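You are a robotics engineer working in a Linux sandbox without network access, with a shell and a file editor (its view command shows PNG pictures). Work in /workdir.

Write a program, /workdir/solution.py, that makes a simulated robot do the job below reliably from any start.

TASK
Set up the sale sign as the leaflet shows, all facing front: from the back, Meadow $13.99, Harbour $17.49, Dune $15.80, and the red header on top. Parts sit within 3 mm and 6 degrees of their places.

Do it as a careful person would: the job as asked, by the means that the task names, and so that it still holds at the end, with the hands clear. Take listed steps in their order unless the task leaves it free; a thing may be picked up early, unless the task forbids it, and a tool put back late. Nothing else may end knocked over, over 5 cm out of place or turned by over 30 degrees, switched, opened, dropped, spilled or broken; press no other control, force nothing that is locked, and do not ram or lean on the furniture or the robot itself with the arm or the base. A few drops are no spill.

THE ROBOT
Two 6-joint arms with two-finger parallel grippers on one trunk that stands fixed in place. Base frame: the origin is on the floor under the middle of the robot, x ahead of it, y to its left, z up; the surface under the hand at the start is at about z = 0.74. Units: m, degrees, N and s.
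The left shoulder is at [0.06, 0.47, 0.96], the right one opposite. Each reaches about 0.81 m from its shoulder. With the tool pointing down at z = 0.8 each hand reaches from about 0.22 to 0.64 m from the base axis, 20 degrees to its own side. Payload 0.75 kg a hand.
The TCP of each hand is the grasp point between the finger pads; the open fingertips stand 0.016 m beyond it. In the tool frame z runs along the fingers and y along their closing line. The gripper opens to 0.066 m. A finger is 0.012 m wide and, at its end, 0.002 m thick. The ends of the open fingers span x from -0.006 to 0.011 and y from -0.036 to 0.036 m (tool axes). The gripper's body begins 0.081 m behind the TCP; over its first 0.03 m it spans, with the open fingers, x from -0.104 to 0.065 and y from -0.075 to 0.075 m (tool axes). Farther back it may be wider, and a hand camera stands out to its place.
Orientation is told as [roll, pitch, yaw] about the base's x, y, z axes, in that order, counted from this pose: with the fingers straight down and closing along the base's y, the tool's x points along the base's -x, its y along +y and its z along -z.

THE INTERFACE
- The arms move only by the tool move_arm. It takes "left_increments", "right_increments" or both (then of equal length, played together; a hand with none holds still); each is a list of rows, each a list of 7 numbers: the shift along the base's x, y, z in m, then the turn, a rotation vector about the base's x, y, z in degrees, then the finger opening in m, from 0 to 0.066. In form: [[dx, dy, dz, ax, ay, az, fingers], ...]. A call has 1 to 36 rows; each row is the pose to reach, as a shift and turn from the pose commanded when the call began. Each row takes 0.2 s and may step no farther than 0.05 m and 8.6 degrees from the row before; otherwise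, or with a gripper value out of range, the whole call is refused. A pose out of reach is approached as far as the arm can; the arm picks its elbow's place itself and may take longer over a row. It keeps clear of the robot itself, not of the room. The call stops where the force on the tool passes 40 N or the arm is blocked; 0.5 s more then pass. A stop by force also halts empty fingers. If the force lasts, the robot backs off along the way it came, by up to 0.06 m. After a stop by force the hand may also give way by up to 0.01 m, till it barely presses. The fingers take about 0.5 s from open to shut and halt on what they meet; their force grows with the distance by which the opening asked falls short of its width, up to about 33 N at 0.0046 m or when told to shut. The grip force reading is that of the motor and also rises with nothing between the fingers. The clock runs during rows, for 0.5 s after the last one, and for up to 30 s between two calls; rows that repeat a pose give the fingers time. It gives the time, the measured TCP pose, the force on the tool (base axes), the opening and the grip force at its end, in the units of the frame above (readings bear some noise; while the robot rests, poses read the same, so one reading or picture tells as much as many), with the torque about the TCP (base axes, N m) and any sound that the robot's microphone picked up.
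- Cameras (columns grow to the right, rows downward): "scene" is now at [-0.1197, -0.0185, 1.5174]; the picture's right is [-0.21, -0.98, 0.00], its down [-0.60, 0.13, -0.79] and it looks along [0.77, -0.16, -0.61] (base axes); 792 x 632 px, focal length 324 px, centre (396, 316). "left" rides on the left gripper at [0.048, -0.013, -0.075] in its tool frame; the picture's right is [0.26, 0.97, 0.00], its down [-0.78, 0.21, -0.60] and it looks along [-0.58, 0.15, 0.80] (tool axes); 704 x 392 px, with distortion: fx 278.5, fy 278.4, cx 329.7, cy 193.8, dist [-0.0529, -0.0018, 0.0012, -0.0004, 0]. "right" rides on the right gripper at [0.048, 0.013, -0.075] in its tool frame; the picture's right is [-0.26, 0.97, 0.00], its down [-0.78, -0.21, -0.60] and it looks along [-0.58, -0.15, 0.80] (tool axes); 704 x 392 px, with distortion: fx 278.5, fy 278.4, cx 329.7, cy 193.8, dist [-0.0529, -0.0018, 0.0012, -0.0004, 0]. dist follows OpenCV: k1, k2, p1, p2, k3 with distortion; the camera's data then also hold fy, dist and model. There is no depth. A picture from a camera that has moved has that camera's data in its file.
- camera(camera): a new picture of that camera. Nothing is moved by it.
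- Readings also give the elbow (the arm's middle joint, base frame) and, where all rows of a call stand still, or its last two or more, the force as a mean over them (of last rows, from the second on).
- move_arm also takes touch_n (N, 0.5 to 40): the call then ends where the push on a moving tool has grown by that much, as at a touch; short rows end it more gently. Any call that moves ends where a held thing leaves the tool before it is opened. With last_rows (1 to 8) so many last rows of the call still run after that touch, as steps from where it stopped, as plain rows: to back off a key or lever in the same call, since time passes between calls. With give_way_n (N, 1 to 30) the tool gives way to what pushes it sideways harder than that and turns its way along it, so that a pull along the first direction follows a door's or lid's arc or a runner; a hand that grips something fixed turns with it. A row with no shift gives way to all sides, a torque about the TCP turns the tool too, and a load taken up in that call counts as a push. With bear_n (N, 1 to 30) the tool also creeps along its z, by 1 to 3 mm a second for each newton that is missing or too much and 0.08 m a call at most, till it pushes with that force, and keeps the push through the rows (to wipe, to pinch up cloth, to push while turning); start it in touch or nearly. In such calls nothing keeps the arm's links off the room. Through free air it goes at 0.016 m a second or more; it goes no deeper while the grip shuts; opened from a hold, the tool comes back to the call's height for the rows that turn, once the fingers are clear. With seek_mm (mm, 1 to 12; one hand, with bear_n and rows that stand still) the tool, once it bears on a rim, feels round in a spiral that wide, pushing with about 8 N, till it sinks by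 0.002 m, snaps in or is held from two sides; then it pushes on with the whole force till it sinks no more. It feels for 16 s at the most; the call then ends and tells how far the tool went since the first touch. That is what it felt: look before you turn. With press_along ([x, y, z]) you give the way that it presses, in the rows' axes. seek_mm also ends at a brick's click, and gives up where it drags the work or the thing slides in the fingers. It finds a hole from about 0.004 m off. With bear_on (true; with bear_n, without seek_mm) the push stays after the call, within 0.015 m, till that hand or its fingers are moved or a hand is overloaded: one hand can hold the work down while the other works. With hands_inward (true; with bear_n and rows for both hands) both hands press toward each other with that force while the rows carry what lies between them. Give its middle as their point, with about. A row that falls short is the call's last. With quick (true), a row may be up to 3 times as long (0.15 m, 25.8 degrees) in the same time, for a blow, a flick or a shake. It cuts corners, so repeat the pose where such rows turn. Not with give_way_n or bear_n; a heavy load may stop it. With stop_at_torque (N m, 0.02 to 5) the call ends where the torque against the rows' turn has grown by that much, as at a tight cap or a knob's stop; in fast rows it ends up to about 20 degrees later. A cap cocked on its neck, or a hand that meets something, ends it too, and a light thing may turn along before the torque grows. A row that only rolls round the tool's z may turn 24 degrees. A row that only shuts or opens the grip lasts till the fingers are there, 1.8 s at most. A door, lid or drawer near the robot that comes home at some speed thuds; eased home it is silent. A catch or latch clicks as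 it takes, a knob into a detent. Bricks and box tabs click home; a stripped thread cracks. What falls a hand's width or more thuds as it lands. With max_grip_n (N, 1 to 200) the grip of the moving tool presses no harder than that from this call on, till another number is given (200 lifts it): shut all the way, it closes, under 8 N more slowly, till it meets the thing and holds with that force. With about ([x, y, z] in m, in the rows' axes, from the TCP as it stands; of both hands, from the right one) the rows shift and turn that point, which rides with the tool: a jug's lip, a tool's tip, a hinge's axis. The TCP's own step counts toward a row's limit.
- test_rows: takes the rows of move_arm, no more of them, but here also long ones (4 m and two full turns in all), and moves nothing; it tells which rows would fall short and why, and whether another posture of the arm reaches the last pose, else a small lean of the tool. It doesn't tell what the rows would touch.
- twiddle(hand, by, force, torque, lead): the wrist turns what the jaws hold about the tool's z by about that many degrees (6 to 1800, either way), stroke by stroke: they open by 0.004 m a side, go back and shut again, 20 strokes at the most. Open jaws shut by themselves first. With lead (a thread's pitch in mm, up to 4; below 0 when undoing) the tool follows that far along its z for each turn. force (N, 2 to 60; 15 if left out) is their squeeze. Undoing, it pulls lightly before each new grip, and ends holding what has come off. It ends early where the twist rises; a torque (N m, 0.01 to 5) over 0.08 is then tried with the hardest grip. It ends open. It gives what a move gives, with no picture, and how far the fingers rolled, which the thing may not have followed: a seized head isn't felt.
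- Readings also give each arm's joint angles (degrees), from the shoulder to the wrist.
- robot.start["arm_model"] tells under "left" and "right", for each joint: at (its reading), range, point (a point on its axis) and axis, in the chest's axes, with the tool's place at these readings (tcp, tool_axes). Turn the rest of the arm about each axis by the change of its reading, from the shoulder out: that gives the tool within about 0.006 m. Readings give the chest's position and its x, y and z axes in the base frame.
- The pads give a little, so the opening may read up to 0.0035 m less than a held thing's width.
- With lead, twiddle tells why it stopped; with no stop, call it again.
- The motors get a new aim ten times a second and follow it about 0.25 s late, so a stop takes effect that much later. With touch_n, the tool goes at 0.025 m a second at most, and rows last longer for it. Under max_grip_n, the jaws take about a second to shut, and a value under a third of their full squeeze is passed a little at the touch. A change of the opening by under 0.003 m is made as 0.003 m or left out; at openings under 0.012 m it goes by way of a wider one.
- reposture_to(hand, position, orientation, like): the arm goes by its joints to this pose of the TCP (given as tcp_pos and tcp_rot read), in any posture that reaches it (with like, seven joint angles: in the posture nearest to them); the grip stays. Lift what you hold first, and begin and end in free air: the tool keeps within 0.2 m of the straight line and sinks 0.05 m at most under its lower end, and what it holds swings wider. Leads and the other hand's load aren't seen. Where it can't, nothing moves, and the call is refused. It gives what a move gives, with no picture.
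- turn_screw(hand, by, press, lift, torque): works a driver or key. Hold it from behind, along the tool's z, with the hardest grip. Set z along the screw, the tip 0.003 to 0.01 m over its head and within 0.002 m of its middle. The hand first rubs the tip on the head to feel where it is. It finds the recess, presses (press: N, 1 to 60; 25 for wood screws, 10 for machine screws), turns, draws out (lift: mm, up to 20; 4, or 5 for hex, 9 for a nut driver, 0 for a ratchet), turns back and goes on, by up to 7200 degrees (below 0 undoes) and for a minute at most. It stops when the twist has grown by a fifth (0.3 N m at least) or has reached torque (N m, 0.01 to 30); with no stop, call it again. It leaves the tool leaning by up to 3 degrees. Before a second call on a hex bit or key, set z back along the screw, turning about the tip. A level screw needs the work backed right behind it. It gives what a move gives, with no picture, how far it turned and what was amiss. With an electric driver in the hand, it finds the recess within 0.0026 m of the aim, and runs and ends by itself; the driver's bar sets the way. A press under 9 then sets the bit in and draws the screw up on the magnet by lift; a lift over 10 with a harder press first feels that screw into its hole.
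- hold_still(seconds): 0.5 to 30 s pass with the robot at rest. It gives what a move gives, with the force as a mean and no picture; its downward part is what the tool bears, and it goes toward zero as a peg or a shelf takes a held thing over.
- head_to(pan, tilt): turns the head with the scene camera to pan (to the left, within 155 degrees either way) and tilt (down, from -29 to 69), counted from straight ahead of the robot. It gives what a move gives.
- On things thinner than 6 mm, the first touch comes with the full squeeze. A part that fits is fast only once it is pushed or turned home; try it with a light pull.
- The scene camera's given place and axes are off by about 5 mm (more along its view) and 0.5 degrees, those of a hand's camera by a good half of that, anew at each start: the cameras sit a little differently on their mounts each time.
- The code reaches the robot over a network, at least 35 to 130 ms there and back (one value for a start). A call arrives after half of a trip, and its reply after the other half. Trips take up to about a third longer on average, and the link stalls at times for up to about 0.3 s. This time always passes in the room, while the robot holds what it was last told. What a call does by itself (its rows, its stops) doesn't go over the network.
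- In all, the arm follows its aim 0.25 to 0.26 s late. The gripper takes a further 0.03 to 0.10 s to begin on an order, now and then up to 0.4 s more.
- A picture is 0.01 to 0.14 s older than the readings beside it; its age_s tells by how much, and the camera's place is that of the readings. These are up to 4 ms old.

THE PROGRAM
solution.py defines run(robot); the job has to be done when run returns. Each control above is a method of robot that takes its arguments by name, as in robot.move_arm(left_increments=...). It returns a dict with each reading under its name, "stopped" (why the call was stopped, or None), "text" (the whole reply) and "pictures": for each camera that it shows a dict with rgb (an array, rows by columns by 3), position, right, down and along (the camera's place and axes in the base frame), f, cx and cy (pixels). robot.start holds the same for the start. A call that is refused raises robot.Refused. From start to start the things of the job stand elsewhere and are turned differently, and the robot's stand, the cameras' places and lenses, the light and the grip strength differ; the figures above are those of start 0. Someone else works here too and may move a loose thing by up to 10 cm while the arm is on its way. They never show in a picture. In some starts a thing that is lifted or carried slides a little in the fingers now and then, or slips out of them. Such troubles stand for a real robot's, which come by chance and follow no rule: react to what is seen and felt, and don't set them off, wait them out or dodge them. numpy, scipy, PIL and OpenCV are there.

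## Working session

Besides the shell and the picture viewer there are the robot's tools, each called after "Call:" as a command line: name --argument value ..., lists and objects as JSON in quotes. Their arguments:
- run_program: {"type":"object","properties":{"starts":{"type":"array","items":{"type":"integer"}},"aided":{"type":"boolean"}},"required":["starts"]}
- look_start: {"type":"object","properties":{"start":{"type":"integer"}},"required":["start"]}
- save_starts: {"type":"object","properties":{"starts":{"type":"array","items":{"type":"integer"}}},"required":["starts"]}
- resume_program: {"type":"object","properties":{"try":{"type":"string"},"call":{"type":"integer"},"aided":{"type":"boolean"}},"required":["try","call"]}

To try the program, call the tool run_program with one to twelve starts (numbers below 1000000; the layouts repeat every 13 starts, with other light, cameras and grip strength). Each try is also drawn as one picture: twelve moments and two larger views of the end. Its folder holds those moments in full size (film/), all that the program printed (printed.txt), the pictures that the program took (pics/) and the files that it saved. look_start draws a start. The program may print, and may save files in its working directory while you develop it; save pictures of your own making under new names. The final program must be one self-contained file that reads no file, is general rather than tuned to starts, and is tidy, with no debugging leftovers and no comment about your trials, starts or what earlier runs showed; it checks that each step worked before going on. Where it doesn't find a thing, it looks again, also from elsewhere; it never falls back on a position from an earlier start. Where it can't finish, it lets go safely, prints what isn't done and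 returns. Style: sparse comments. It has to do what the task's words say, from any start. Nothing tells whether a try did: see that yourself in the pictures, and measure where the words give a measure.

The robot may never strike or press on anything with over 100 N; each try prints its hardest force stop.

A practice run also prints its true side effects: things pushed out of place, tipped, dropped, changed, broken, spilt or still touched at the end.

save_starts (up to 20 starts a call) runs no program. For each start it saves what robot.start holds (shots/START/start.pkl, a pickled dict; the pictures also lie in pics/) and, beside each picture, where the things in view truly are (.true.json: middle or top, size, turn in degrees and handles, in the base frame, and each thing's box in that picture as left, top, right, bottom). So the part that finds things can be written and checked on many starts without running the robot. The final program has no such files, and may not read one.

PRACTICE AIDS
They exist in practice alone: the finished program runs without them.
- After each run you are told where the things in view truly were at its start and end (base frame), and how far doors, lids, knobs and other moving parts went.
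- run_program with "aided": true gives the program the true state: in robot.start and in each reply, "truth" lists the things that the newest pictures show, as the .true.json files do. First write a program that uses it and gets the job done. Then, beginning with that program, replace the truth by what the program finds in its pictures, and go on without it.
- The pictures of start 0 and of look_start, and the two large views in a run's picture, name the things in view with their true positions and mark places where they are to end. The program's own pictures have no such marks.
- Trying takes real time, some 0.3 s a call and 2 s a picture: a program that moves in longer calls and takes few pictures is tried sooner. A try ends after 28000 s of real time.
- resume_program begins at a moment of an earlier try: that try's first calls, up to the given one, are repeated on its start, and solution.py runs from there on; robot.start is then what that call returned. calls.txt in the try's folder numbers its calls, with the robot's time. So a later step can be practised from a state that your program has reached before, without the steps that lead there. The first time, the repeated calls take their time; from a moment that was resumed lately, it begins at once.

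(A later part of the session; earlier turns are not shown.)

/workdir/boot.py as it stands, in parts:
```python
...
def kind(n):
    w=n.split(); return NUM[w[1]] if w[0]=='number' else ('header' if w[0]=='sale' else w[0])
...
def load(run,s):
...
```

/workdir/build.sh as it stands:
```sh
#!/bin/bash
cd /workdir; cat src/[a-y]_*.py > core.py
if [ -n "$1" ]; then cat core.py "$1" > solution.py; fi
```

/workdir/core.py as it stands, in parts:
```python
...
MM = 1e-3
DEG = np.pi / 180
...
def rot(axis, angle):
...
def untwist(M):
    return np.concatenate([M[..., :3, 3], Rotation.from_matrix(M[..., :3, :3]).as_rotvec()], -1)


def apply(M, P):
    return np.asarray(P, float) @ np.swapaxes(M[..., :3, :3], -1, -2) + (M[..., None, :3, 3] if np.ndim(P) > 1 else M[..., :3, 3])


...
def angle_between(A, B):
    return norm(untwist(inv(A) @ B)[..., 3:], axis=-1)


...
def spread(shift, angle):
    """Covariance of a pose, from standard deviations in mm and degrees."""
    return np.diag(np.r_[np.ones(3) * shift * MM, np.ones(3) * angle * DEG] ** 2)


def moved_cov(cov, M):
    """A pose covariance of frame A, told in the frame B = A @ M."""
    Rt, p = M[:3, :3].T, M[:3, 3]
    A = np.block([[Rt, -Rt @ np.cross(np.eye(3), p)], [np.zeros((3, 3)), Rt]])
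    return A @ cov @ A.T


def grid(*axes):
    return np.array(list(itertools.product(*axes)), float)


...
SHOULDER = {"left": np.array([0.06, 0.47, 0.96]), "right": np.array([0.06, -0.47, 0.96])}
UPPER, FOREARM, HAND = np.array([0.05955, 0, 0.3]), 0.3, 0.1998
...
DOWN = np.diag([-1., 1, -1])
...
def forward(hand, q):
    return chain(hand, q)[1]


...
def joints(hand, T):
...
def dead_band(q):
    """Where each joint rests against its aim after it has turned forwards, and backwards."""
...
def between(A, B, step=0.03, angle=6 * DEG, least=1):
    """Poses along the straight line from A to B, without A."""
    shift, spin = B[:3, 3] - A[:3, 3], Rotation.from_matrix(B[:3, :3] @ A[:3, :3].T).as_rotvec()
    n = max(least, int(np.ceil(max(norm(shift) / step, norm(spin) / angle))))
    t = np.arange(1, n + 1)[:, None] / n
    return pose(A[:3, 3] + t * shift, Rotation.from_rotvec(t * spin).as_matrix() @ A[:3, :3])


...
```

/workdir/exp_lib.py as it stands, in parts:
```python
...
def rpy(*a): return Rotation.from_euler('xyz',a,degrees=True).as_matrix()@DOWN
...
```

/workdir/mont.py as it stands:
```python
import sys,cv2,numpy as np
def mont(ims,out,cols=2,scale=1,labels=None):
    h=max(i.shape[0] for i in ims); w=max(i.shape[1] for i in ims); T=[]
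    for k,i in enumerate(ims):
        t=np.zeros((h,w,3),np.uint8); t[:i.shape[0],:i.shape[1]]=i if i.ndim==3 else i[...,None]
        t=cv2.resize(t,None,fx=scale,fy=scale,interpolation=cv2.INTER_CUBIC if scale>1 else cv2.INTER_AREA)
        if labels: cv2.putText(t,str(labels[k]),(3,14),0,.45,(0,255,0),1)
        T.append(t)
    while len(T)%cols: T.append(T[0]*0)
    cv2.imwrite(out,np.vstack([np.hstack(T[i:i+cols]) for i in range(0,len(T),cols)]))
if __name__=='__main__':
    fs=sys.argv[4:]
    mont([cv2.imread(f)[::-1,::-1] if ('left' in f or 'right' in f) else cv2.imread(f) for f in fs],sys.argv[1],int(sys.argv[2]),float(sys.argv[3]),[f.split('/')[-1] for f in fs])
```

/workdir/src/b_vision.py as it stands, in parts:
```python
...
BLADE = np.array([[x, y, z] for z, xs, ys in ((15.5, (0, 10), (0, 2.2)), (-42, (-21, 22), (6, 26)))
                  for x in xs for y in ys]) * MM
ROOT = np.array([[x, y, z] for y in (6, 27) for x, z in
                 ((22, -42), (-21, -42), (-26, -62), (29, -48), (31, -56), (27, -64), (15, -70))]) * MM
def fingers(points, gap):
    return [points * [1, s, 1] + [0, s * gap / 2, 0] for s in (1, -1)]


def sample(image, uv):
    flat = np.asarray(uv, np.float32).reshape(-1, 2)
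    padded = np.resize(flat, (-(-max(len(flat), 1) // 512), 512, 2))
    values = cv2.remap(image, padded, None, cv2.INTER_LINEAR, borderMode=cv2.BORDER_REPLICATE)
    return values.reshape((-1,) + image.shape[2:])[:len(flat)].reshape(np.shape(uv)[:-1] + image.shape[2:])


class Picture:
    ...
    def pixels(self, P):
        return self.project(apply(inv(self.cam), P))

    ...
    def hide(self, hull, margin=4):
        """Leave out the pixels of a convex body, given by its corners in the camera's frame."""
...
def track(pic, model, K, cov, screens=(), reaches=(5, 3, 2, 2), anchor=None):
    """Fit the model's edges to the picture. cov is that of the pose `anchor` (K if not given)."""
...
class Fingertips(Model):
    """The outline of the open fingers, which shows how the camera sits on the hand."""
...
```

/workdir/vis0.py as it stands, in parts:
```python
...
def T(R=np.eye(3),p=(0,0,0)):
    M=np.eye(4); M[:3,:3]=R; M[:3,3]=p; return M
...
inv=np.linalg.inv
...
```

```bash
cd /workdir && cat t_cal.py t_leaf.py e3.py && python3 -c "
import pickle,numpy as np
np.set_printoptions(precision=5,suppress=True,linewidth=200)
X,mm,_=pickle.load(open('fing.pkl','rb')); print(X); print(np.std(mm,0))
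"; cat shots/0/pics/*scene.true.json | head -c 2500; ls shots/0 shots/0/pics
```

```text
from core import *
import pickle
from scipy.optimize import least_squares
np.set_printoptions(precision=2,suppress=True,linewidth=200)
obs=pickle.load(open('obs.pkl','rb')); U=np.r_[[1e3]*3,[1/DEG]*3]
def levers(q):
    u=UPPER[0]*np.cos(q[1])+UPPER[2]*np.sin(q[1]); f=FOREARM*np.cos(q[1]+q[2]); h=HAND*(np.cos(q[1]+q[2])*np.cos(q[4])-np.sin(q[1]+q[2])*np.sin(q[4])*np.cos(q[3])); return u,f,h
# camera pose from the truth of everything in view
meas=[]
for s,h,tool,mount,o in obs:
    o=[x for x in o if x[0]!='S']
    if len(o)<2: continue
    def res(x):
        cam=tool@twist(x)@mount; r=[]
        for k,M,f in o:
            cov=inv(f.info+np.eye(6))+spread(.35,.35); r.append(np.linalg.cholesky(inv(cov)).T@untwist(inv(f.K)@inv(cam)@M))
        return np.concatenate(r)
    z=least_squares(res,np.zeros(6),loss='soft_l1',x_scale=1/U); meas.append((s,h,tool,z.x,inv(z.jac.T@z.jac),mount,o))
for s in(0,1):
  for h in('left','right'):
    A=[m for m in meas if m[:2]==(s,h)]
    def model(p,T,kind):
        q=joints(h,T); d=np.zeros(6); u,f,hh=levers(q)
        if 'j' in kind: d=p[:6]*DEG
        if 's' in kind: d=d+np.array([0,p[12]*(u+.7*f+.15*hh-.4),p[13]*(f+.6*hh-.3),0,p[14]*hh,0])*DEG*3
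        if 'g' in kind: d=d+p[15:21]*(q-[0,.6,-.2,0,1,0])*DEG
        return forward(h,q+d)@twist(p[6:12]/U*('t' in kind))
    for kind in('t','j','jt','jts','jtg'):
        def err(p): return np.array([untwist(inv(T@twist(x))@model(p,T,kind)) for _,_,T,x,C,_,_ in A])
        W=[np.linalg.cholesky(inv(m[4]+spread(.3,.1))).T for m in A]
        z=least_squares(lambda p:np.r_[np.concatenate([w@e for w,e in zip(W,err(p))]),p/3],np.zeros(21),loss='soft_l1')
        print(s,h,len(A),kind,'cost %.0f'%z.cost,'rms',np.median(np.abs(err(z.x)*U),0)*1.48,'j',z.x[:6],'t',z.x[6:12],z.x[12:15] if 's' in kind else z.x[15:] if 'g' in kind else '')
        if kind=='jt': best=z.x
    if s==0:
        Ss=[model(best,T,'jt')@mount@f.K for ss,hh,T,mount,o in obs if (ss,hh)==(s,h) for k,M,f in o if k=='S']; v=np.array([untwist(S)*U for S in Ss]); print('   stand',np.median(v,0),v.std(0))
from boot import *
from scipy.optimize import least_squares
pic=Picture(pickle.load(open('runs/009_start0/log.pkl','rb'))[0]['pic'])
f=locate(pic,STAND,inv(pic.cam)@pose((.475,-.103,.735)),spread(4,1)); pic.cam=pose((.471,-.11,.74))@inv(track(pic,STAND,f.K,spread(10,.3)).K)
c=np.array([(335,126),(703,92),(375,389),(725,343)])/3+[180,220]-1/3
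def M(p): return pose((p[0],p[1],.741),rot(2,p[2])@rot(1,p[3]))
def C(p): return np.array([[0,p[4],p[5]],[0,-p[4],p[5]],[0,p[4],0],[0,-p[4],0]])
z=least_squares(lambda p:(pic.pixels(apply(M(p),C(p)))-c).ravel(),[.74,-.1,0,.3,.2,.3]); print(z.x*[1e3,1e3,1/DEG,1/DEG,2e3,1e3],z.fun)
P=grid([0],np.arange(.23,-.231,-.004),np.arange(.32,-.001,-.004)); im=sample(pic.grey,pic.pixels(apply(M(z.x),P))).reshape(116,-1).T
cv2.imwrite('v/a.png',cv2.resize(im,None,fx=6,fy=6))
P=grid([0],np.arange(.2,-.201,-.02),np.arange(.28,.019,-.02)); a=sample(cv2.GaussianBlur(pic.grey,(0,0),1.6),pic.pixels(apply(M(z.x),P))).reshape(21,-1).T
a=1-a/np.percentile(a,95); print('\n'.join(''.join(str(int(v)) for v in r) for r in np.clip(np.round(a/a.max()*9),0,9)))
def run(robot):
    b=X(robot); things=robot.start['truth']; rng=np.random.default_rng(0)
    park={h:pose((.3,.42*s,1.),rpy(0,0,0)) for h,s in(('left',1),('right',-1))}
    for h in park: b.sync(h,park[h])
    b.shot('scene','park')
    for h in park: b.shot(h,'park')
    def view(h,p,yaw,tilt,tag,up=.0):
        while True:
            T=pose(p,rpy(0,tilt,yaw))@pose((0,0,-.0155))
            if wrist_reach(h,T)<.59 and wrist_reach(h,shifted(T,(0,0,up)))<.595: break
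            tilt-=2
            if tilt<-56: return
        b.follow(h,[*between(b.read(h),shifted(T,(0,0,up))),*between(shifted(T,(0,0,up)),T)]); b.shot(h,tag)
    for h,s in(('left',1),('right',-1)):
        for x,y in ((.35,.3),(.5,.3),(.5,.12),(.35,.1),(.36,-.05),(.45,0),(.55,.05)):
            y=y*s-(.1 if s<0 else 0); az=np.arctan2(y-.47*s,x-.06)/DEG
            view(h,(x,y,.9),az*.5,-5,'high')
        for t in sorted(things,key=lambda t:t['centre'][0]):
            x,y,z=t['centre']
            if (y>-.1)!=(s>0) or 'header' in t['name']: continue
            az=np.arctan2(y-.47*s,x-.06)/DEG; yaw=t['yaw']+90
            view(h,(x+.004,y,.80),yaw,0,t['name'],.03)
            view(h,(x-.008,y,.80),np.clip(az,yaw-25,yaw+25),-30,t['name'],.02)
            if 'dune' in t['name']:
                for a in (-100,100): view(h,(x,y,.82),a,-15,'around',.08); b.to(h,pose((x,y,.92),rpy(0,0,0)))
        b.to(h,shifted(b.read(h),(-.03,0,.08)))
        for x,y,z,yaw,tilt in ((.47,-.05,.86,0,-10),(.5,-.1,.84,0,-20),(.55,-.12,.85,0,-25),(.6,-.12,.86,0,-30)) if s<0 else ((.42,-.03,.86,-45,-10),(.47,-.04,.85,-55,-20),(.53,.0,.86,-60,-20)):
            view(h,(x,y,z),yaw,tilt,'stand')
        if s<0:
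            x,y,z=[t for t in things if 'header' in t['name']][0]['centre']
            view(h,(x-.12,y,.88),0,-25,'header'); view(h,(x-.04,y,.86),0,-25,'header');  view(h,(x-.03,y-.04,.87),50,-20,'header')
        b.to(h,park[h])
    b.save()
{'left': array([[ 0.2563 , -0.77597, -0.57635,  0.04803],
       [ 0.9666 ,  0.2058 ,  0.15277, -0.01297],
       [ 0.00007, -0.59625,  0.8028 , -0.07453],
       [ 0.     ,  0.     ,  0.     ,  1.     ]]), 'right': array([[-0.25596, -0.776  , -0.57646,  0.04824],
       [ 0.96669, -0.20533, -0.15282,  0.01288],
       [ 0.00023, -0.59637,  0.80271, -0.07477],
       [ 0.     ,  0.     ,  0.     ,  1.     ]])}
[0.00153 0.00158 0.00248 0.00028 0.00027 0.00108]
{"time_s": 0.0, "things": [{"name": "dune style block", "centre": [0.421, -0.331, 0.754], "size": [0.056, 0.026, 0.028], "yaw": -61.0, "tilt": 0, "foot_top_z": [0.74, 0.768], "box": [451, 390, 471, 411]}, {"name": "harbour style block", "centre": [0.571, -0.4, 0.754], "size": [0.056, 0.026, 0.028], "yaw": -98.0, "tilt": 0, "foot_top_z": [0.74, 0.768], "box": [456, 355, 474, 367]}, {"name": "meadow style block", "centre": [0.61, -0.319, 0.754], "size": [0.056, 0.026, 0.028], "yaw": -92.0, "tilt": 0, "foot_top_z": [0.74, 0.768], "box": [428, 350, 446, 362]}, {"name": "number one cube", "centre": [0.551, 0.14, 0.754], "size": [0.026, 0.026, 0.028], "yaw": -109.0, "tilt": 0, "foot_top_z": [0.74, 0.768], "box": [289, 386, 302, 398]}, {"name": "number five cube", "centre": [0.698, 0.146, 0.754], "size": [0.026, 0.026, 0.028], "yaw": -67.0, "tilt": 0, "foot_top_z": [0.74, 0.768]}, {"name": "number eight cube", "centre": [0.639, 0.069, 0.754], "size": [0.026, 0.026, 0.028], "yaw": -117.0, "tilt": 0, "foot_top_z": [0.74, 0.768], "box": [313, 360, 325, 373]}, {"name": "number zero cube",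 "centre": [0.504, -0.292, 0.754], "size": [0.026, 0.026, 0.028], "yaw": -84.0, "tilt": 0, "foot_top_z": [0.74, 0.768], "box": [433, 374, 445, 388]}, {"name": "number one cube", "centre": [0.497, -0.465, 0.754], "size": [0.026, 0.026, 0.028], "yaw": -65.0, "tilt": 0, "foot_top_z": [0.74, 0.768], "box": [486, 367, 498, 381]}, {"name": "number seven cube", "centre": [0.545, 0.08, 0.754], "size": [0.026, 0.026, 0.028], "yaw": -82.0, "tilt": 0, "foot_top_z": [0.74, 0.768], "box": [310, 383, 322, 397]}, {"name": "number four cube", "centre": [0.638, 0.156, 0.754], "size": [0.026, 0.026, 0.028], "yaw": -106.0, "tilt": 0, "foot_top_z": [0.74, 0.768], "box": [285, 368, 291, 377]}, {"name": "number nine cube", "centre": [0.387, 0.057, 0.754], "size": [0.026, 0.026, 0.028], "yaw": -120.0, "tilt": 0, "foot_top_z": [0.74, 0.768], "box": [319, 427, 333, 443]}, {"name": "number one cube", "centre": [0.415, 0.232, 0.754], "size": [0.026, 0.026, 0.028], "yaw": -61.0, "tilt": 0, "foot_top_z": [0.74, 0.768], "box": [249, 429, 265, 447]}, {"name": "number three cube", "centre": [0.615, 0.297, 0.754], "size": [0.026, 0.026, 0.028], "yaw": -89.0, "tilt": 0, "foot_top_z": [0.74, 0.768]}, {"name": "number nine cube", "centre": [0.48, 0.074, 0.754], "size": [0.026, 0.026, 0.028], "yaw": -124.0, "tilt": 0, "foot_top_z": [0.74, 0.768], "box": [312, 400, 325, 415]}, {"name": "number nine cube", "centre": [0.54shots/0:
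pics
start.pkl

shots/0/pics:
000_left.json
000_left.png
000_left.true.json
000_right.json
000_right.png
000_right.true.json
000_scene.json
000_scene.png
000_scene.true.json
```

View /workdir/start0/pics/000_scene.png

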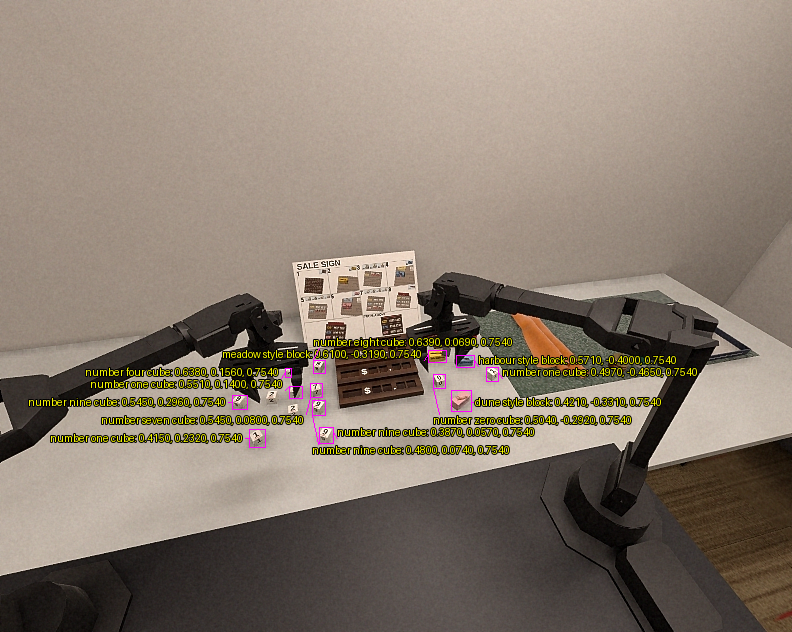

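```bash
cd /workdir && python3 -c "
import json,glob
from boot import *
for s in range(13):
    seen={}
    for f in glob.glob(f'shots/{s}/pics/*true.json'):
        for t in json.load(open(f))['things']: seen[tuple(t['centre'])]=t
    print(s,' '.join('%s(%d,%d,%d)'%(kind(t['name'])[:3],t['centre'][0]*1e3,t['centre'][1]*1e3,t['yaw']+90) for t in sorted(seen.values(),key=lambda t:-t['centre'][1])))
L=pickle.load(open('runs/009_start0/log.pkl','rb'))
print([(i,l['cam'][0],l['tag'][:10]) for i,l in enumerate(L) if l['tag'] in('stand','header','park')])
ims=[L[0]['pic']['rgb'][220:612,80:784,::-1]]+[L[i]['pic']['rgb'][::-1,::-1,::-1] for i in (len(L)-5,len(L)-3,len(L)-1)]
mont(ims,'v/a.png',2)
"
```

```text
0 3(615,297,1) 9(545,296,-30) 1(415,232,29) 4(638,156,-16) 5(698,146,23) 1(551,140,-19) 7(545,80,8) 9(480,74,-34) 8(639,69,-27) 9(387,57,-30) 0(504,-292,6) mea(610,-319,-2) dun(421,-331,29) hea(677,-386,-5) har(571,-400,-8) 1(497,-465,25)
1 9(664,307,-7) 1(444,267,-36) 3(601,254,-36) 9(425,177,28) 1(659,160,-13) 4(562,144,-6) 5(675,96,20) 8(609,51,-2) 9(426,25,-35) 7(415,-33,-7) 0(545,-273,24) dun(434,-341,-7) mea(597,-342,-1) hea(696,-377,32) 1(353,-384,-14) har(577,-417,-11)
2 1(558,518,-10) 9(475,453,-15) 5(659,404,4) 9(427,389,5) 3(719,385,-2) 1(526,357,-5) 7(547,311,-12) 4(664,306,-1) 8(613,266,15) 9(451,256,16) dun(377,-23,25) 1(379,-95,-25) mea(594,-107,11) 0(519,-117,29) hea(667,-182,-7) har(579,-249,9)
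3 3(599,313,-17) 1(408,255,-28) 5(665,224,24) 9(593,162,-10) 9(417,157,7) 4(533,104,6) 8(690,93,44) 7(604,69,-13) 9(534,50,-7) 1(418,45,20) 0(418,-288,4) mea(608,-289,-2) dun(483,-293,-34) 1(394,-354,19) hea(675,-393,-7) har(542,-420,18)
4 9(638,307,16) 3(479,287,31) 1(370,172,-20) 5(659,153,-8) 7(545,123,-10) 9(405,120,-30) 8(662,96,20) 9(487,86,8) 4(565,54,-18) 1(411,21,-41) dun(349,-208,23) 0(533,-274,8) mea(608,-313,7) 1(385,-361,-32) hea(676,-390,-11) har(563,-459,4)
5 9(540,298,33) 3(608,235,-18) 9(452,211,5) 5(729,188,34) 1(424,150,25) 4(560,139,-44) 9(613,139,-17) 1(423,93,-36) 7(537,80,33) 8(632,53,20) dun(391,-204,9) 0(444,-312,-30) mea(597,-337,14) hea(674,-381,-1) 1(521,-384,-3) har(428,-404,-3)
6 9(497,187,-2) 3(682,184,-29) 1(399,141,39) 5(699,128,24) 4(544,118,12) 9(374,87,5) 7(607,84,-9) 1(432,82,-15) 8(652,72,-5) 9(439,8,1) dun(420,-261,12) mea(589,-314,-5) har(491,-322,-15) 0(545,-344,-6) hea(677,-392,1) 1(523,-454,-39)
7 1(565,312,10) 3(617,308,10) 5(674,238,39) 9(459,219,7) 9(594,213,3) 4(654,172,-6) 9(562,145,-28) 8(670,94,14) 1(413,63,-19) 7(543,59,-13) dun(443,-303,-2) 0(536,-324,-15) mea(602,-361,13) hea(701,-373,6) 1(428,-409,-13) har(529,-423,-8)
8 9(613,314,-19) 3(477,269,35) 1(347,244,-27) 9(391,176,8) 4(594,151,-32) 5(684,133,-30) 8(633,89,26) 7(536,84,-23) 9(443,67,8) 1(436,13,-19) 0(511,-280,24) mea(601,-290,9) dun(419,-303,-25) hea(663,-351,3) 1(597,-364,-34) har(594,-456,-3)
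9 3(632,291,12) 9(574,285,27) 9(482,237,-27) 1(350,214,19) 5(727,206,11) 4(574,113,-5) 1(427,106,14) 8(622,90,-5) 7(561,51,-4) 9(370,-21,5) dun(357,-251,4) 0(478,-337,17) mea(603,-345,-10) hea(672,-370,-4) har(421,-391,-9) 1(610,-437,27)
10 3(644,247,37) 9(454,231,-3) 1(383,199,-36) 4(656,178,13) 5(532,154,34) 9(408,121,-17) 9(505,72,16) 8(603,71,-18) 1(428,61,-13) 7(427,-34,-29) 0(558,-305,17) mea(641,-310,-25) dun(444,-331,26) hea(760,-383,-27) har(530,-403,5) 1(480,-443,-11)
11 1(535,314,-20) 3(595,283,6) 9(478,246,7) 9(424,220,19) 4(633,154,-8) 7(541,129,4) 5(657,95,3) 1(410,90,1) 8(597,69,-11) 9(481,56,-26) dun(371,-199,-34) mea(633,-293,28) 0(545,-315,23) har(472,-324,33) hea(770,-363,19) 1(402,-393,-36)
12 1(488,285,33) 3(599,279,-19) 5(598,214,7) 9(473,210,10) 1(558,149,-3) 8(676,103,20) 9(494,78,-17) 9(438,74,0) 4(618,65,12) 7(570,54,7) dun(394,-198,6) 0(411,-292,10) mea(642,-300,10) hea(706,-353,5) 1(478,-395,3) har(589,-406,-11)
[(0, 's', 'park'), (1, 'l', 'park'), (2, 'r', 'park'), (29, 'l', 'stand'), (30, 'l', 'stand'), (31, 'l', 'stand'), (51, 'r', 'stand'), (52, 'r', 'stand'), (53, 'r', 'stand'), (54, 'r', 'stand'), (55, 'r', 'header'), (56, 'r', 'header'), (57, 'r', 'header')]
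```

View /workdir/v/a.png

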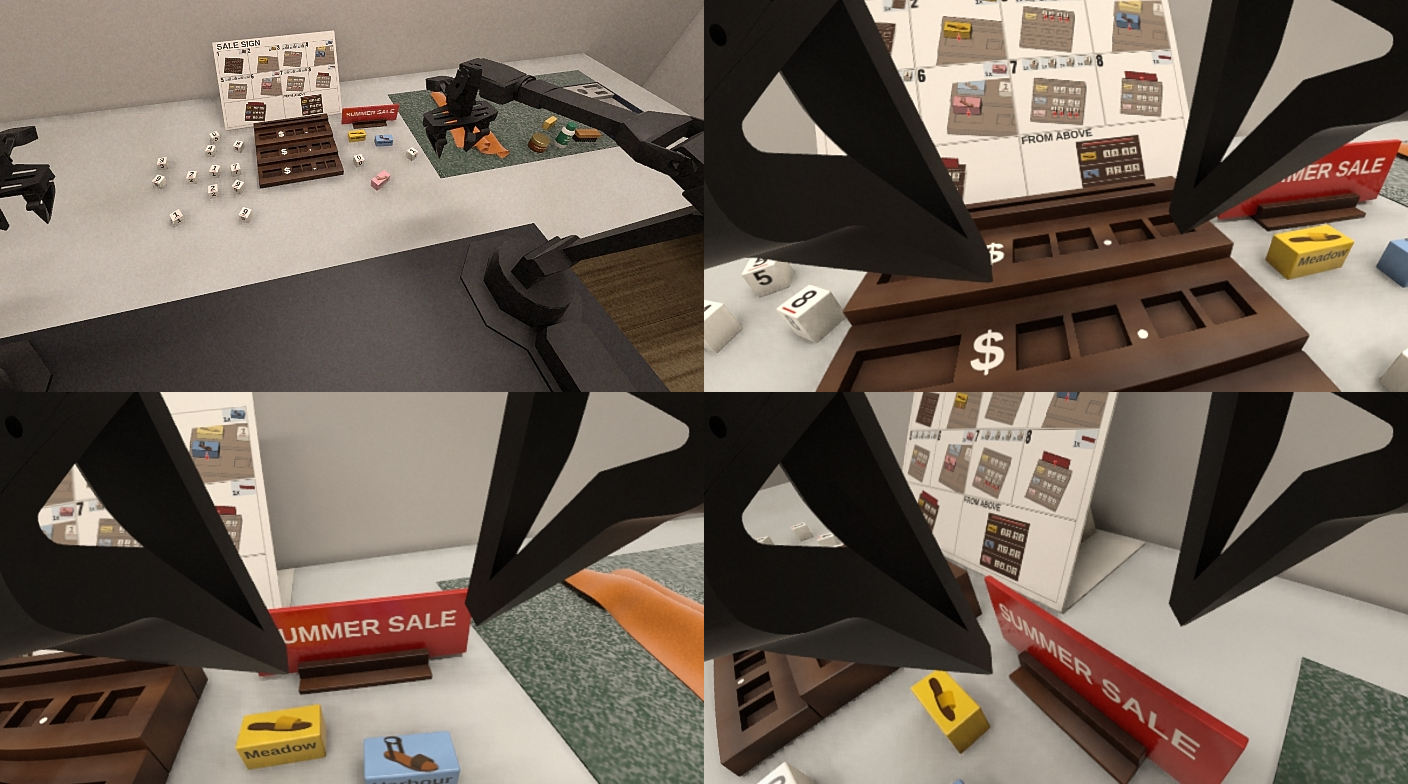

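```bash
cd /workdir && python3 -c "
from boot import *
ims=[]
for s in range(1,13):
    pic=Picture(pickle.load(open(f'shots/{s}/start.pkl','rb'))['pictures']['scene'])
    P=grid(np.arange(1.0,.2,-.004),np.arange(.8,-.95,-.004),[.74]); im=sample(pic.rgb,pic.pixels(P)).reshape(200,-1,3)[...,::-1].astype('u1').copy()
    ims.append(im)
mont(ims,'v/a.png',3,1.1,list(range(1,13)))
"
```

```text
(no output)
```

View /workdir/v/a.png

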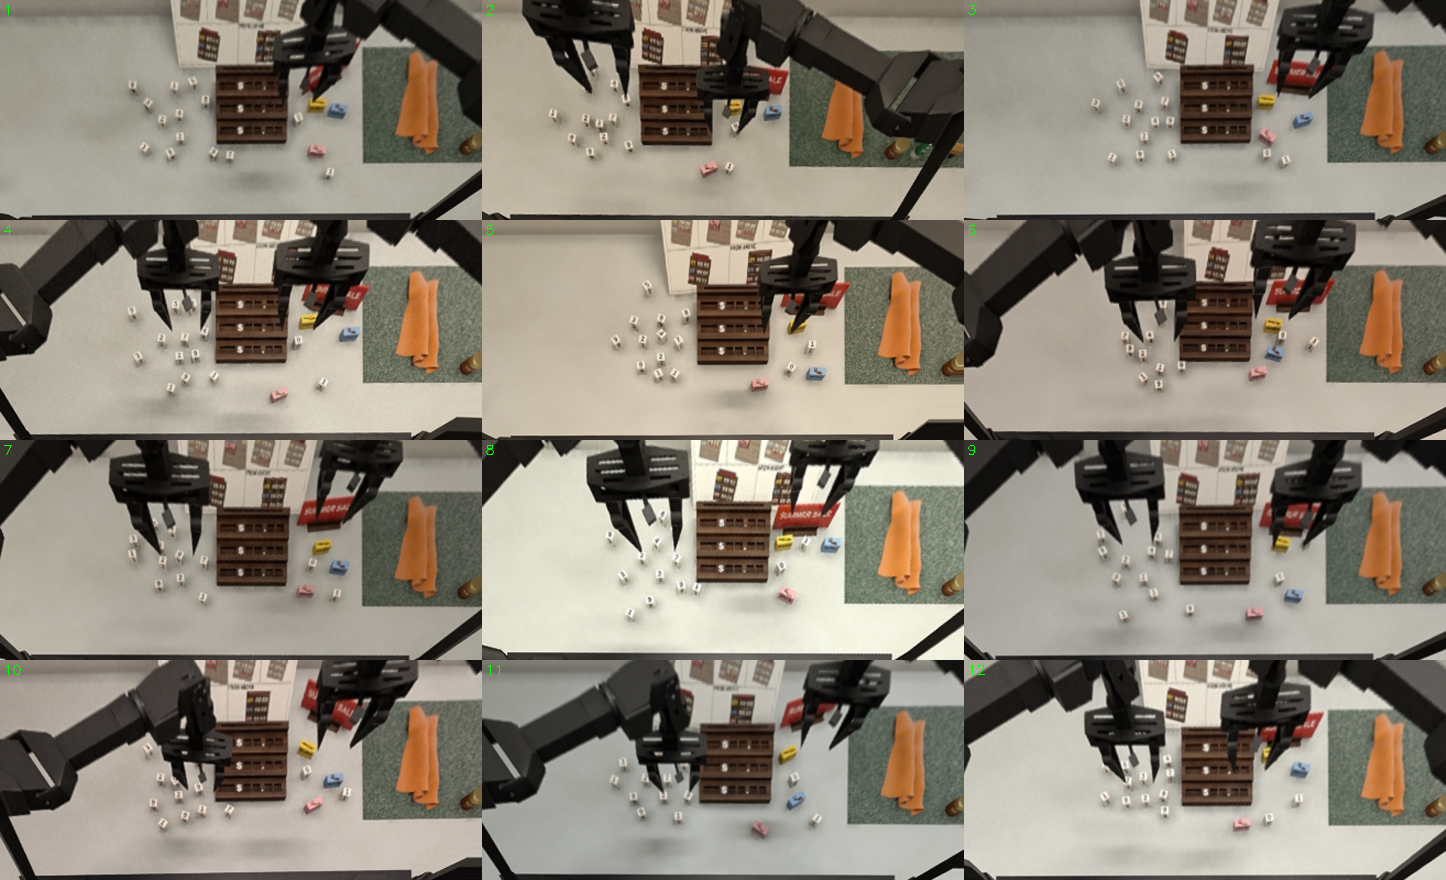

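```bash
cd /workdir && cat > src/f_arm.py <<'EOF'


# ---------------------------------------------------------------- an arm

OPEN = 0.066
PAD = np.array([4.9, 0, 13]) * MM
LIMITS = np.array([[-170, -95, -68, -165, 14, -165], [170, 70, 70, 165, 120, 165]]) * DEG
MIDDLE_POSTURE = np.array([0, 0.6, -0.2, 0, 1, 0])


def box_points(low, high, step=16):
    axes = [np.linspace(a, b, int(np.ceil((b - a) / step)) + 1) for a, b in zip(low, high)]
    P = grid(*axes)
    return P[((P == low) | (P == high)).any(1)] * MM


# The hand without its fingers, in the tool frame: rail, camera, second camera, wrist.
BODY = np.concatenate([box_points((-30, -75, -115), (30, 75, -81)), box_points((38, -21, -90), (65, 21, -69)),
                       box_points((-112, -22, -150), (-30, 22, -94)), box_points((-35, -30, -230), (35, 30, -110), 24)])
FINGER = np.concatenate([BLADE[:4] + t * (BLADE[4:] - BLADE[:4]) for t in (0, 0.1, 0.2, 0.35, 0.5, 0.75)] + [ROOT])


def tool_pose(p, tilt=0, yaw=0):
    """The tool's pose with its pads at p, pointing down, then tilted away from the robot and turned."""
    return pose(p, rot(2, yaw) @ rot(1, -np.asarray(tilt)) @ DOWN) @ pose(-PAD)


def within_limits(hand, T, reach):
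    q = joints(hand, T)
    wrist = T[..., :3, 3] - T[..., :3, 2] * HAND - SHOULDER[hand]
    return (((q > LIMITS[0]) & (q < LIMITS[1])).all(-1) & (norm(wrist, axis=-1) < reach)
            & (norm(wrist[..., :2], axis=-1) > 0.23) & (wrist[..., 0] > 0.05))


def corrected(hand, q, errors):
    """The tool's true pose at these readings. errors: the joints' offsets and gains, and a shift of the tool."""
    return forward(hand, q + errors[:6] + errors[6:12] * (q - MIDDLE_POSTURE)) @ pose(errors[12:])


class Arm:
    def __init__(self, robot, hand):
        self.robot, self.hand = robot, hand
        self.side = 1 if hand == "left" else -1
        self.errors = np.zeros(15)
        self.held = None
        self.note(robot.start)
        self.opening = OPEN
        self.aim = forward(hand, self.q - np.mean(dead_band(self.q), 0))
        self.nominal_mount = self.mount = inv(forward(hand, self.q)) @ Picture(robot.start["pictures"][hand]).told

    def note(self, reply):
        angles = Rotation.from_euler("xyz", reply[self.hand + "_tcp_rot"], degrees=True)
        self.q = joints(self.hand, pose(reply[self.hand + "_tcp_pos"], angles.as_matrix() @ DOWN))
        self.gap = reply[self.hand + "_finger_gap"]

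    @property
    def pose(self):
        return corrected(self.hand, self.q, self.errors)

    def readings_for(self, T):
        q = joints(self.hand, T @ pose(-self.errors[12:]))
        q = (q - self.errors[:6] + self.errors[6:12] * MIDDLE_POSTURE) / (1 + self.errors[6:12])
        q[..., 2] = np.maximum(q[..., 2], -74 * DEG)
        return q

    def send(self, aims, **options):
        """Play absolute aims as rows. False if the arm was stopped."""
        for i in range(0, len(aims), 36):
            part = np.array(aims[i:i + 36])
            turns = Rotation.from_matrix(part[:, :3, :3] @ self.aim[:3, :3].T).as_rotvec(degrees=True)
            rows = np.c_[part[:, :3, 3] - self.aim[:3, 3], turns, np.full(len(part), self.opening)]
            reply = self.robot.move_arm(**{self.hand + "_increments": rows.tolist()}, **options)
            self.note(reply)
            self.aim = part[-1]
            if reply["stopped"]:
                print(f"The {self.hand} arm stopped: {reply['stopped']}")
                self.aim = forward(self.hand, self.q - np.mean(dead_band(self.q), 0))
                return False
        return True

    def follow(self, path):
        """Move through true poses, leading each joint by what its friction and load will hold it back."""
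        q, aims = self.q, [self.aim]
        lag = q - joints(self.hand, self.aim)
        for i, goal in enumerate(self.readings_for(np.array(path))):
            forwards, backwards = dead_band(goal)
            if i == 0 and len(path) < 3:
                forwards, backwards = np.minimum(forwards, lag), np.maximum(backwards, lag)
            change = (np.where(goal > q, forwards, backwards) - lag) * np.minimum(np.abs(goal - q) / (0.12 * DEG), 1)
            if abs(change[1]) > 0.8 * DEG:
                aims += list(between(aims[-1], forward(self.hand, q - lag - 0.85 * change), 0.048, 8.4 * DEG))
            q, lag = goal, lag + change
            aims += list(between(aims[-1], forward(self.hand, q - lag), 0.048, 8.4 * DEG))
        return self.send(aims[1:] + aims[-1:])

    def line(self, *poses, step=0.012):
        return self.follow(np.concatenate([between(A, B, step, 4 * DEG) for A, B in zip((self.pose,) + poses, poses)]))

    def miss(self, T):
        return norm(apply(self.pose, PAD) - apply(T, PAD))

    def settle(self, T, tolerance=MM, tries=3):
        for _ in range(tries):
            if self.miss(T) < tolerance and angle_between(self.pose, T) < DEG:
                break
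            self.line(T)
        return self.miss(T) < 3 * tolerance

    def relax(self):
        """Stop pressing on what the tool touches."""
        lag = np.clip(self.q - joints(self.hand, self.aim), *dead_band(self.q))
        self.send(list(between(self.aim, forward(self.hand, self.q - lag), 0.02)))

    def set_opening(self, opening, **options):
        self.opening = float(np.clip(opening, 0, OPEN))
        self.send([self.aim], **options)

    def restate_aim(self):
        """Tell the robot an absolute aim where the arm is, so that errors of the increments don't add up."""
        aim = forward(self.hand, self.q - np.mean(dead_band(self.q), 0))
        angles = Rotation.from_matrix(aim[:3, :3] @ DOWN).as_euler("xyz", degrees=True)
        try:
            self.note(self.robot.reposture_to(hand=self.hand, position=aim[:3, 3].tolist(), orientation=angles.tolist()))
            self.aim = aim
        except self.robot.Refused:
            pass

    def picture(self):
        pic = Picture(self.robot.camera(camera=self.hand)["pictures"][self.hand])
        pic.cam = self.pose @ self.mount
        for hull in fingers(BLADE, self.gap) + fingers(ROOT, self.gap):
            pic.hide(apply(inv(self.mount), hull))
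        return pic

    def find_mount(self):
        """Fit the camera's place on the hand to the outline of the open fingers."""
        pic = Picture(self.robot.camera(camera=self.hand)["pictures"][self.hand])
        K = inv(self.nominal_mount)
        fit = track(pic, Fingertips(self.gap), K, moved_cov(spread(2, 0.1), K), reaches=(12, 8, 5, 3, 2, 2))
        if fit.support > 0.6:
            self.mount = inv(fit.K)
        return fit.support > 0.6
EOF
cat fing2.py | head -40; grep -n "text" runs/007_start0/printed.txt | head -3; python3 - <<'EOF'
import pickle
s=pickle.load(open('shots/0/start.pkl','rb')); print(s.keys()); print(s['text'][:900])
EOF
```

```text
from vis0 import *
from lib0 import rpy
from mont import mont
np.set_printoptions(precision=2,suppress=True,linewidth=200)
L=pickle.load(open('log_b.pkl','rb'))
Xs={'left':[],'right':[]}; V=[]
for s in range(13):
    d=pickle.load(open(f'shots/{s}/start.pkl','rb'))
    for h in Xs:
        Xs[h].append(inv(T(rpy(*d[h+'_tcp_rot']),d[h+'_tcp_pos']))@campose(d['pictures'][h])); V.append((h,d['pictures'][h],.0659,len(V)))
for h in Xs: print(h,'\n',np.mean(Xs[h],0)[:3]*1000, np.std(Xs[h],0)[:3,3]*1000)
X={h:T(Rot.from_matrix(np.array(v)[:,:3,:3]).mean().as_matrix(),np.mean(v,0)[:3,3]) for h,v in Xs.items()}
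for i in (1,2,3,5): V.append(('right',L[i]['pic'],L[i]['read']['right_finger_gap'],1))
# vertices: A inner, A outer, B, base of -x edge, outer knee
v0=np.array([[10.9,.1,12.7],[10.9,.8,12.7],[2.3,0,10.9],[-12,6.5,-45],[22.1,22,-42.5]])*1e-3
E=[(0,2,.15,.85),(2,3,.04,.6),(1,4,.05,.55)]
def samples(v,g):
    P=[];D=[];pol=[]
    for s in (1,-1):
        w=v*[1,s,1]+[0,s*g/2,0]
        for k,(a,b,t0,t1) in enumerate(E):
            t=np.linspace(t0,t1,6 if k==0 else 14); P.append(w[a]+t[:,None]*(w[b]-w[a])); D.append(np.tile((w[b]-w[a])/np.linalg.norm(w[b]-w[a]),(len(t),1))); pol+=[s*(1 if k<2 else -1)]*len(t)
    return np.vstack(P),np.vstack(D),np.array(pol,float)
m=np.zeros((26,6)); v=v0.copy()
for r in (14,10,6,4,3,2):
    obs=[]
    for h,p,g,j in V:
        P,D,pol=samples(v,g); C=inv(X[h]@tw(m[j])); u=proj(p,ap(C,P)); t=proj(p,ap(C,P+D*1e-4))-u; t/=np.linalg.norm(t,axis=1)[:,None]
        img=cv2.GaussianBlur(p['rgb'].astype('f4').mean(2),(0,0),.7); o,b,n=peaks(img,u,t,r,pol); obs.append((u+n*o[:,None],n,np.clip(b/15,0,1)))
    def res(x):
        v=x[:15].reshape(5,3); m=x[15:].reshape(-1,6); R=[((v-v0)*[200,200,200]).ravel(),(m/([.003]*3+[.005]*3)).ravel()*.5,[(v[0,1]-v[2,1])*1e4,(v[0,2]-v[1,2])*1e4,(v[0,0]-v[1,0])*1e4,v[0,1]*3e3]]
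        for (h,p,g,j),(q,n,w) in zip(V,obs): R.append(((proj(p,ap(inv(X[h]@tw(m[j])),samples(v,g)[0]))-q)*n).sum(1)*w)
        return np.concatenate(R)
    o=least_squares(res,np.r_[v.ravel(),m.ravel()],loss='cauchy',f_scale=r/5,max_nfev=6,x_scale=1e-3); v=o.x[:15].reshape(5,3); m=o.x[15:].reshape(-1,6); print(r,np.median(np.abs(o.fun)))
print(v*1e3); mm=np.array([np.r_[X[V[j][0]][:3,:3]@m[j,:3]*1e3,m[j,3:]*57.3] for j in range(26)]); print(mm[:4],mm.mean(0),mm.std(0))
ims=[]
for h,p,g,j in [V[i] for i in (2,15,27,29)]:
    im=(255*(p['rgb'][...,::-1]/255)**.6).astype('u1').copy()
    for u in proj(p,ap(inv(X[h]@tw(m[j])),samples(v,g)[0])): cv2.circle(im,tuple(u.round().astype(int)),1,(0,255,0),-1)
    ims.append(im)
dict_keys(['stopped', 'text', 'time_s', 'left_tcp_pos', 'left_tcp_rot', 'left_force', 'left_moment', 'left_finger_gap', 'left_grasp_force', 'left_joint angles', 'left_elbow', 'right_tcp_pos', 'right_tcp_rot', 'right_force', 'right_moment', 'right_finger_gap', 'right_grasp_force', 'right_joint angles', 'right_elbow', 'chest position', 'chest axes', 'head pan, tilt', 'pictures', 'arm_model'])
time_s: 0.0
left_tcp_pos: [0.3317, 0.1232, 1.0123]
left_tcp_rot: [0.5, 0.5, 0.1]
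left_force: [-0.5, 0.4, 0.6]
left_moment: [0.01, -0.01, 0.02]
left_finger_gap: 0.0659
left_grasp_force: 0.0
left_joint angles: [51.9, 16.8, 0.0, 76.7, 0.2, 87.2, 51.9]
left_elbow: [0.1491, 0.3569, 1.2301]
right_tcp_pos: [0.3529, -0.2243, 0.9999]
right_tcp_rot: [-0.4, 0.4, 0.1]
right_force: [0.5, 0.5, -0.5]
right_moment: [-0.01, 0.05, -0.02]
right_finger_gap: 0.0659
right_grasp_force: 0.1
right_joint angles: [40.0, 5.7, 0.0, 94.5, 0.0, 80.4, 39.8]
right_elbow: [0.128, -0.413, 1.2531]
chest position: [-0.0001, -0.0, 0.96]
chest axes: [[1.0, 0.0004, 0.0], [-0.0004, 1.0, 0.0], [0.0, 0.0, 1.0]]
head pan, tilt: [-12.0, 37.8]
```

```bash
cd /workdir && ./build.sh && python3 - <<'EOF'
from boot import *
print([ (tuple(d['chest position']),d['chest axes'][0][1]) for s in range(0,13,3) for d in [pickle.load(open(f'shots/{s}/start.pkl','rb'))]])
for s in (0,1):
  for h in('left','right'):
    D=[];E=[]
    for l in pickle.load(open(f'runs/009_start{s}/log.pkl','rb')):
        if l['cam']!=h: continue
        r=l['read']; T=pose(r[h+'_tcp_pos'],rpy(*r[h+'_tcp_rot'])); j=np.delete(r[h+'_joint angles'],2).astype(float); j[2]-=90
        if h=='left': j*=[-1,1,1,-1,1,-1]
        D.append(joints(h,T)/DEG-j); E.append(untwist(inv(T@X[h])@Picture(l['pic']).told)*np.r_[[1e3]*3,[1/DEG]*3])
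    print(s,h,np.mean(D,0),np.std(D,0),'cam',np.mean(E,0),np.std(E,0))
print(l['pic']['position'],l['pic']['right'],r[h+'_tcp_pos'],r[h+'_tcp_rot'])
EOF
```

```text
[((-0.0001, -0.0, 0.96), 0.0004), ((-0.0001, 0.0, 0.9598), 0.0004), ((0.0, -0.0001, 0.96), 0.0004), ((0.0, -0.0001, 0.9599), 0.0), ((-0.0, 0.0001, 0.96), 0.0)]
0 left [-0.01 -0.04  0.07  0.03 -0.07 -0.07] [0.03 0.04 0.09 0.06 0.07 0.08] cam [ 1.72 -0.68 -0.98 -0.02 -0.02  0.01] [0.47 0.43 0.51 0.03 0.04 0.03]
0 right [-0.   -0.02  0.04 -0.13 -0.06  0.16] [0.03 0.04 0.04 0.73 0.06 0.75] cam [-0.35 -0.1  -0.11 -0.01 -0.01  0.  ] [0.25 0.23 0.17 0.03 0.03 0.03]
1 left [-0.01 -0.01  0.02  0.02 -0.04 -0.07] [0.03 0.06 0.09 0.07 0.08 0.08] cam [ 1.45  1.04  1.29 -0.01 -0.04  0.05] [0.6  0.37 0.39 0.03 0.03 0.03]
1 right [-0.01 -0.02  0.02  0.04 -0.04  0.01] [0.04 0.03 0.07 0.12 0.08 0.13] cam [ 0.19 -0.18 -0.11 -0.02 -0.03  0.04] [0.26 0.23 0.19 0.04 0.06 0.05]
[ 0.61 -0.47  0.96] [-0.58  0.81  0.09] [0.6635, -0.4217, 0.9021] [-0.1, -20.1, 50.0]
```

```bash
cd /workdir && python3 - <<'EOF'
from boot import *
for s in (0,1):
  for h in('left','right'):
    A=[];b=[]
    for l in pickle.load(open(f'runs/009_start{s}/log.pkl','rb')):
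        if l['cam']!=h: continue
        r=l['read']; T=pose(r[h+'_tcp_pos'],rpy(*r[h+'_tcp_rot'])); A.append(np.c_[T[:3,:3],np.eye(3)]); b.append(np.array(l['pic']['position'])-T[:3,3])
    A=np.vstack(A); b=np.hstack(b); x=np.linalg.lstsq(A,b,rcond=None)[0]; print(s,h,x*1e3,(A@x-b).std()*1e3)
print(list(l['pic']['position']),l['pic'].keys())
EOF
```

```text
0 left [ 48.1  -12.68 -74.21  -1.18   1.72   0.22] 0.16195822508599772
0 right [ 48.25  12.71 -74.54  -0.29  -0.21   0.2 ] 0.19518289207647502
1 left [ 48.22 -12.64 -74.42   1.99   0.89   0.12] 0.15835651643870322
1 right [ 48.2   12.82 -74.5   -0.34   0.29   0.2 ] 0.18714731402466903
[np.float64(0.6076), np.float64(-0.4674), np.float64(0.956)] dict_keys(['position', 'right', 'down', 'along', 'f', 'cx', 'cy', 'fy', 'dist', 'model', 'age_s', 'rgb'])
```

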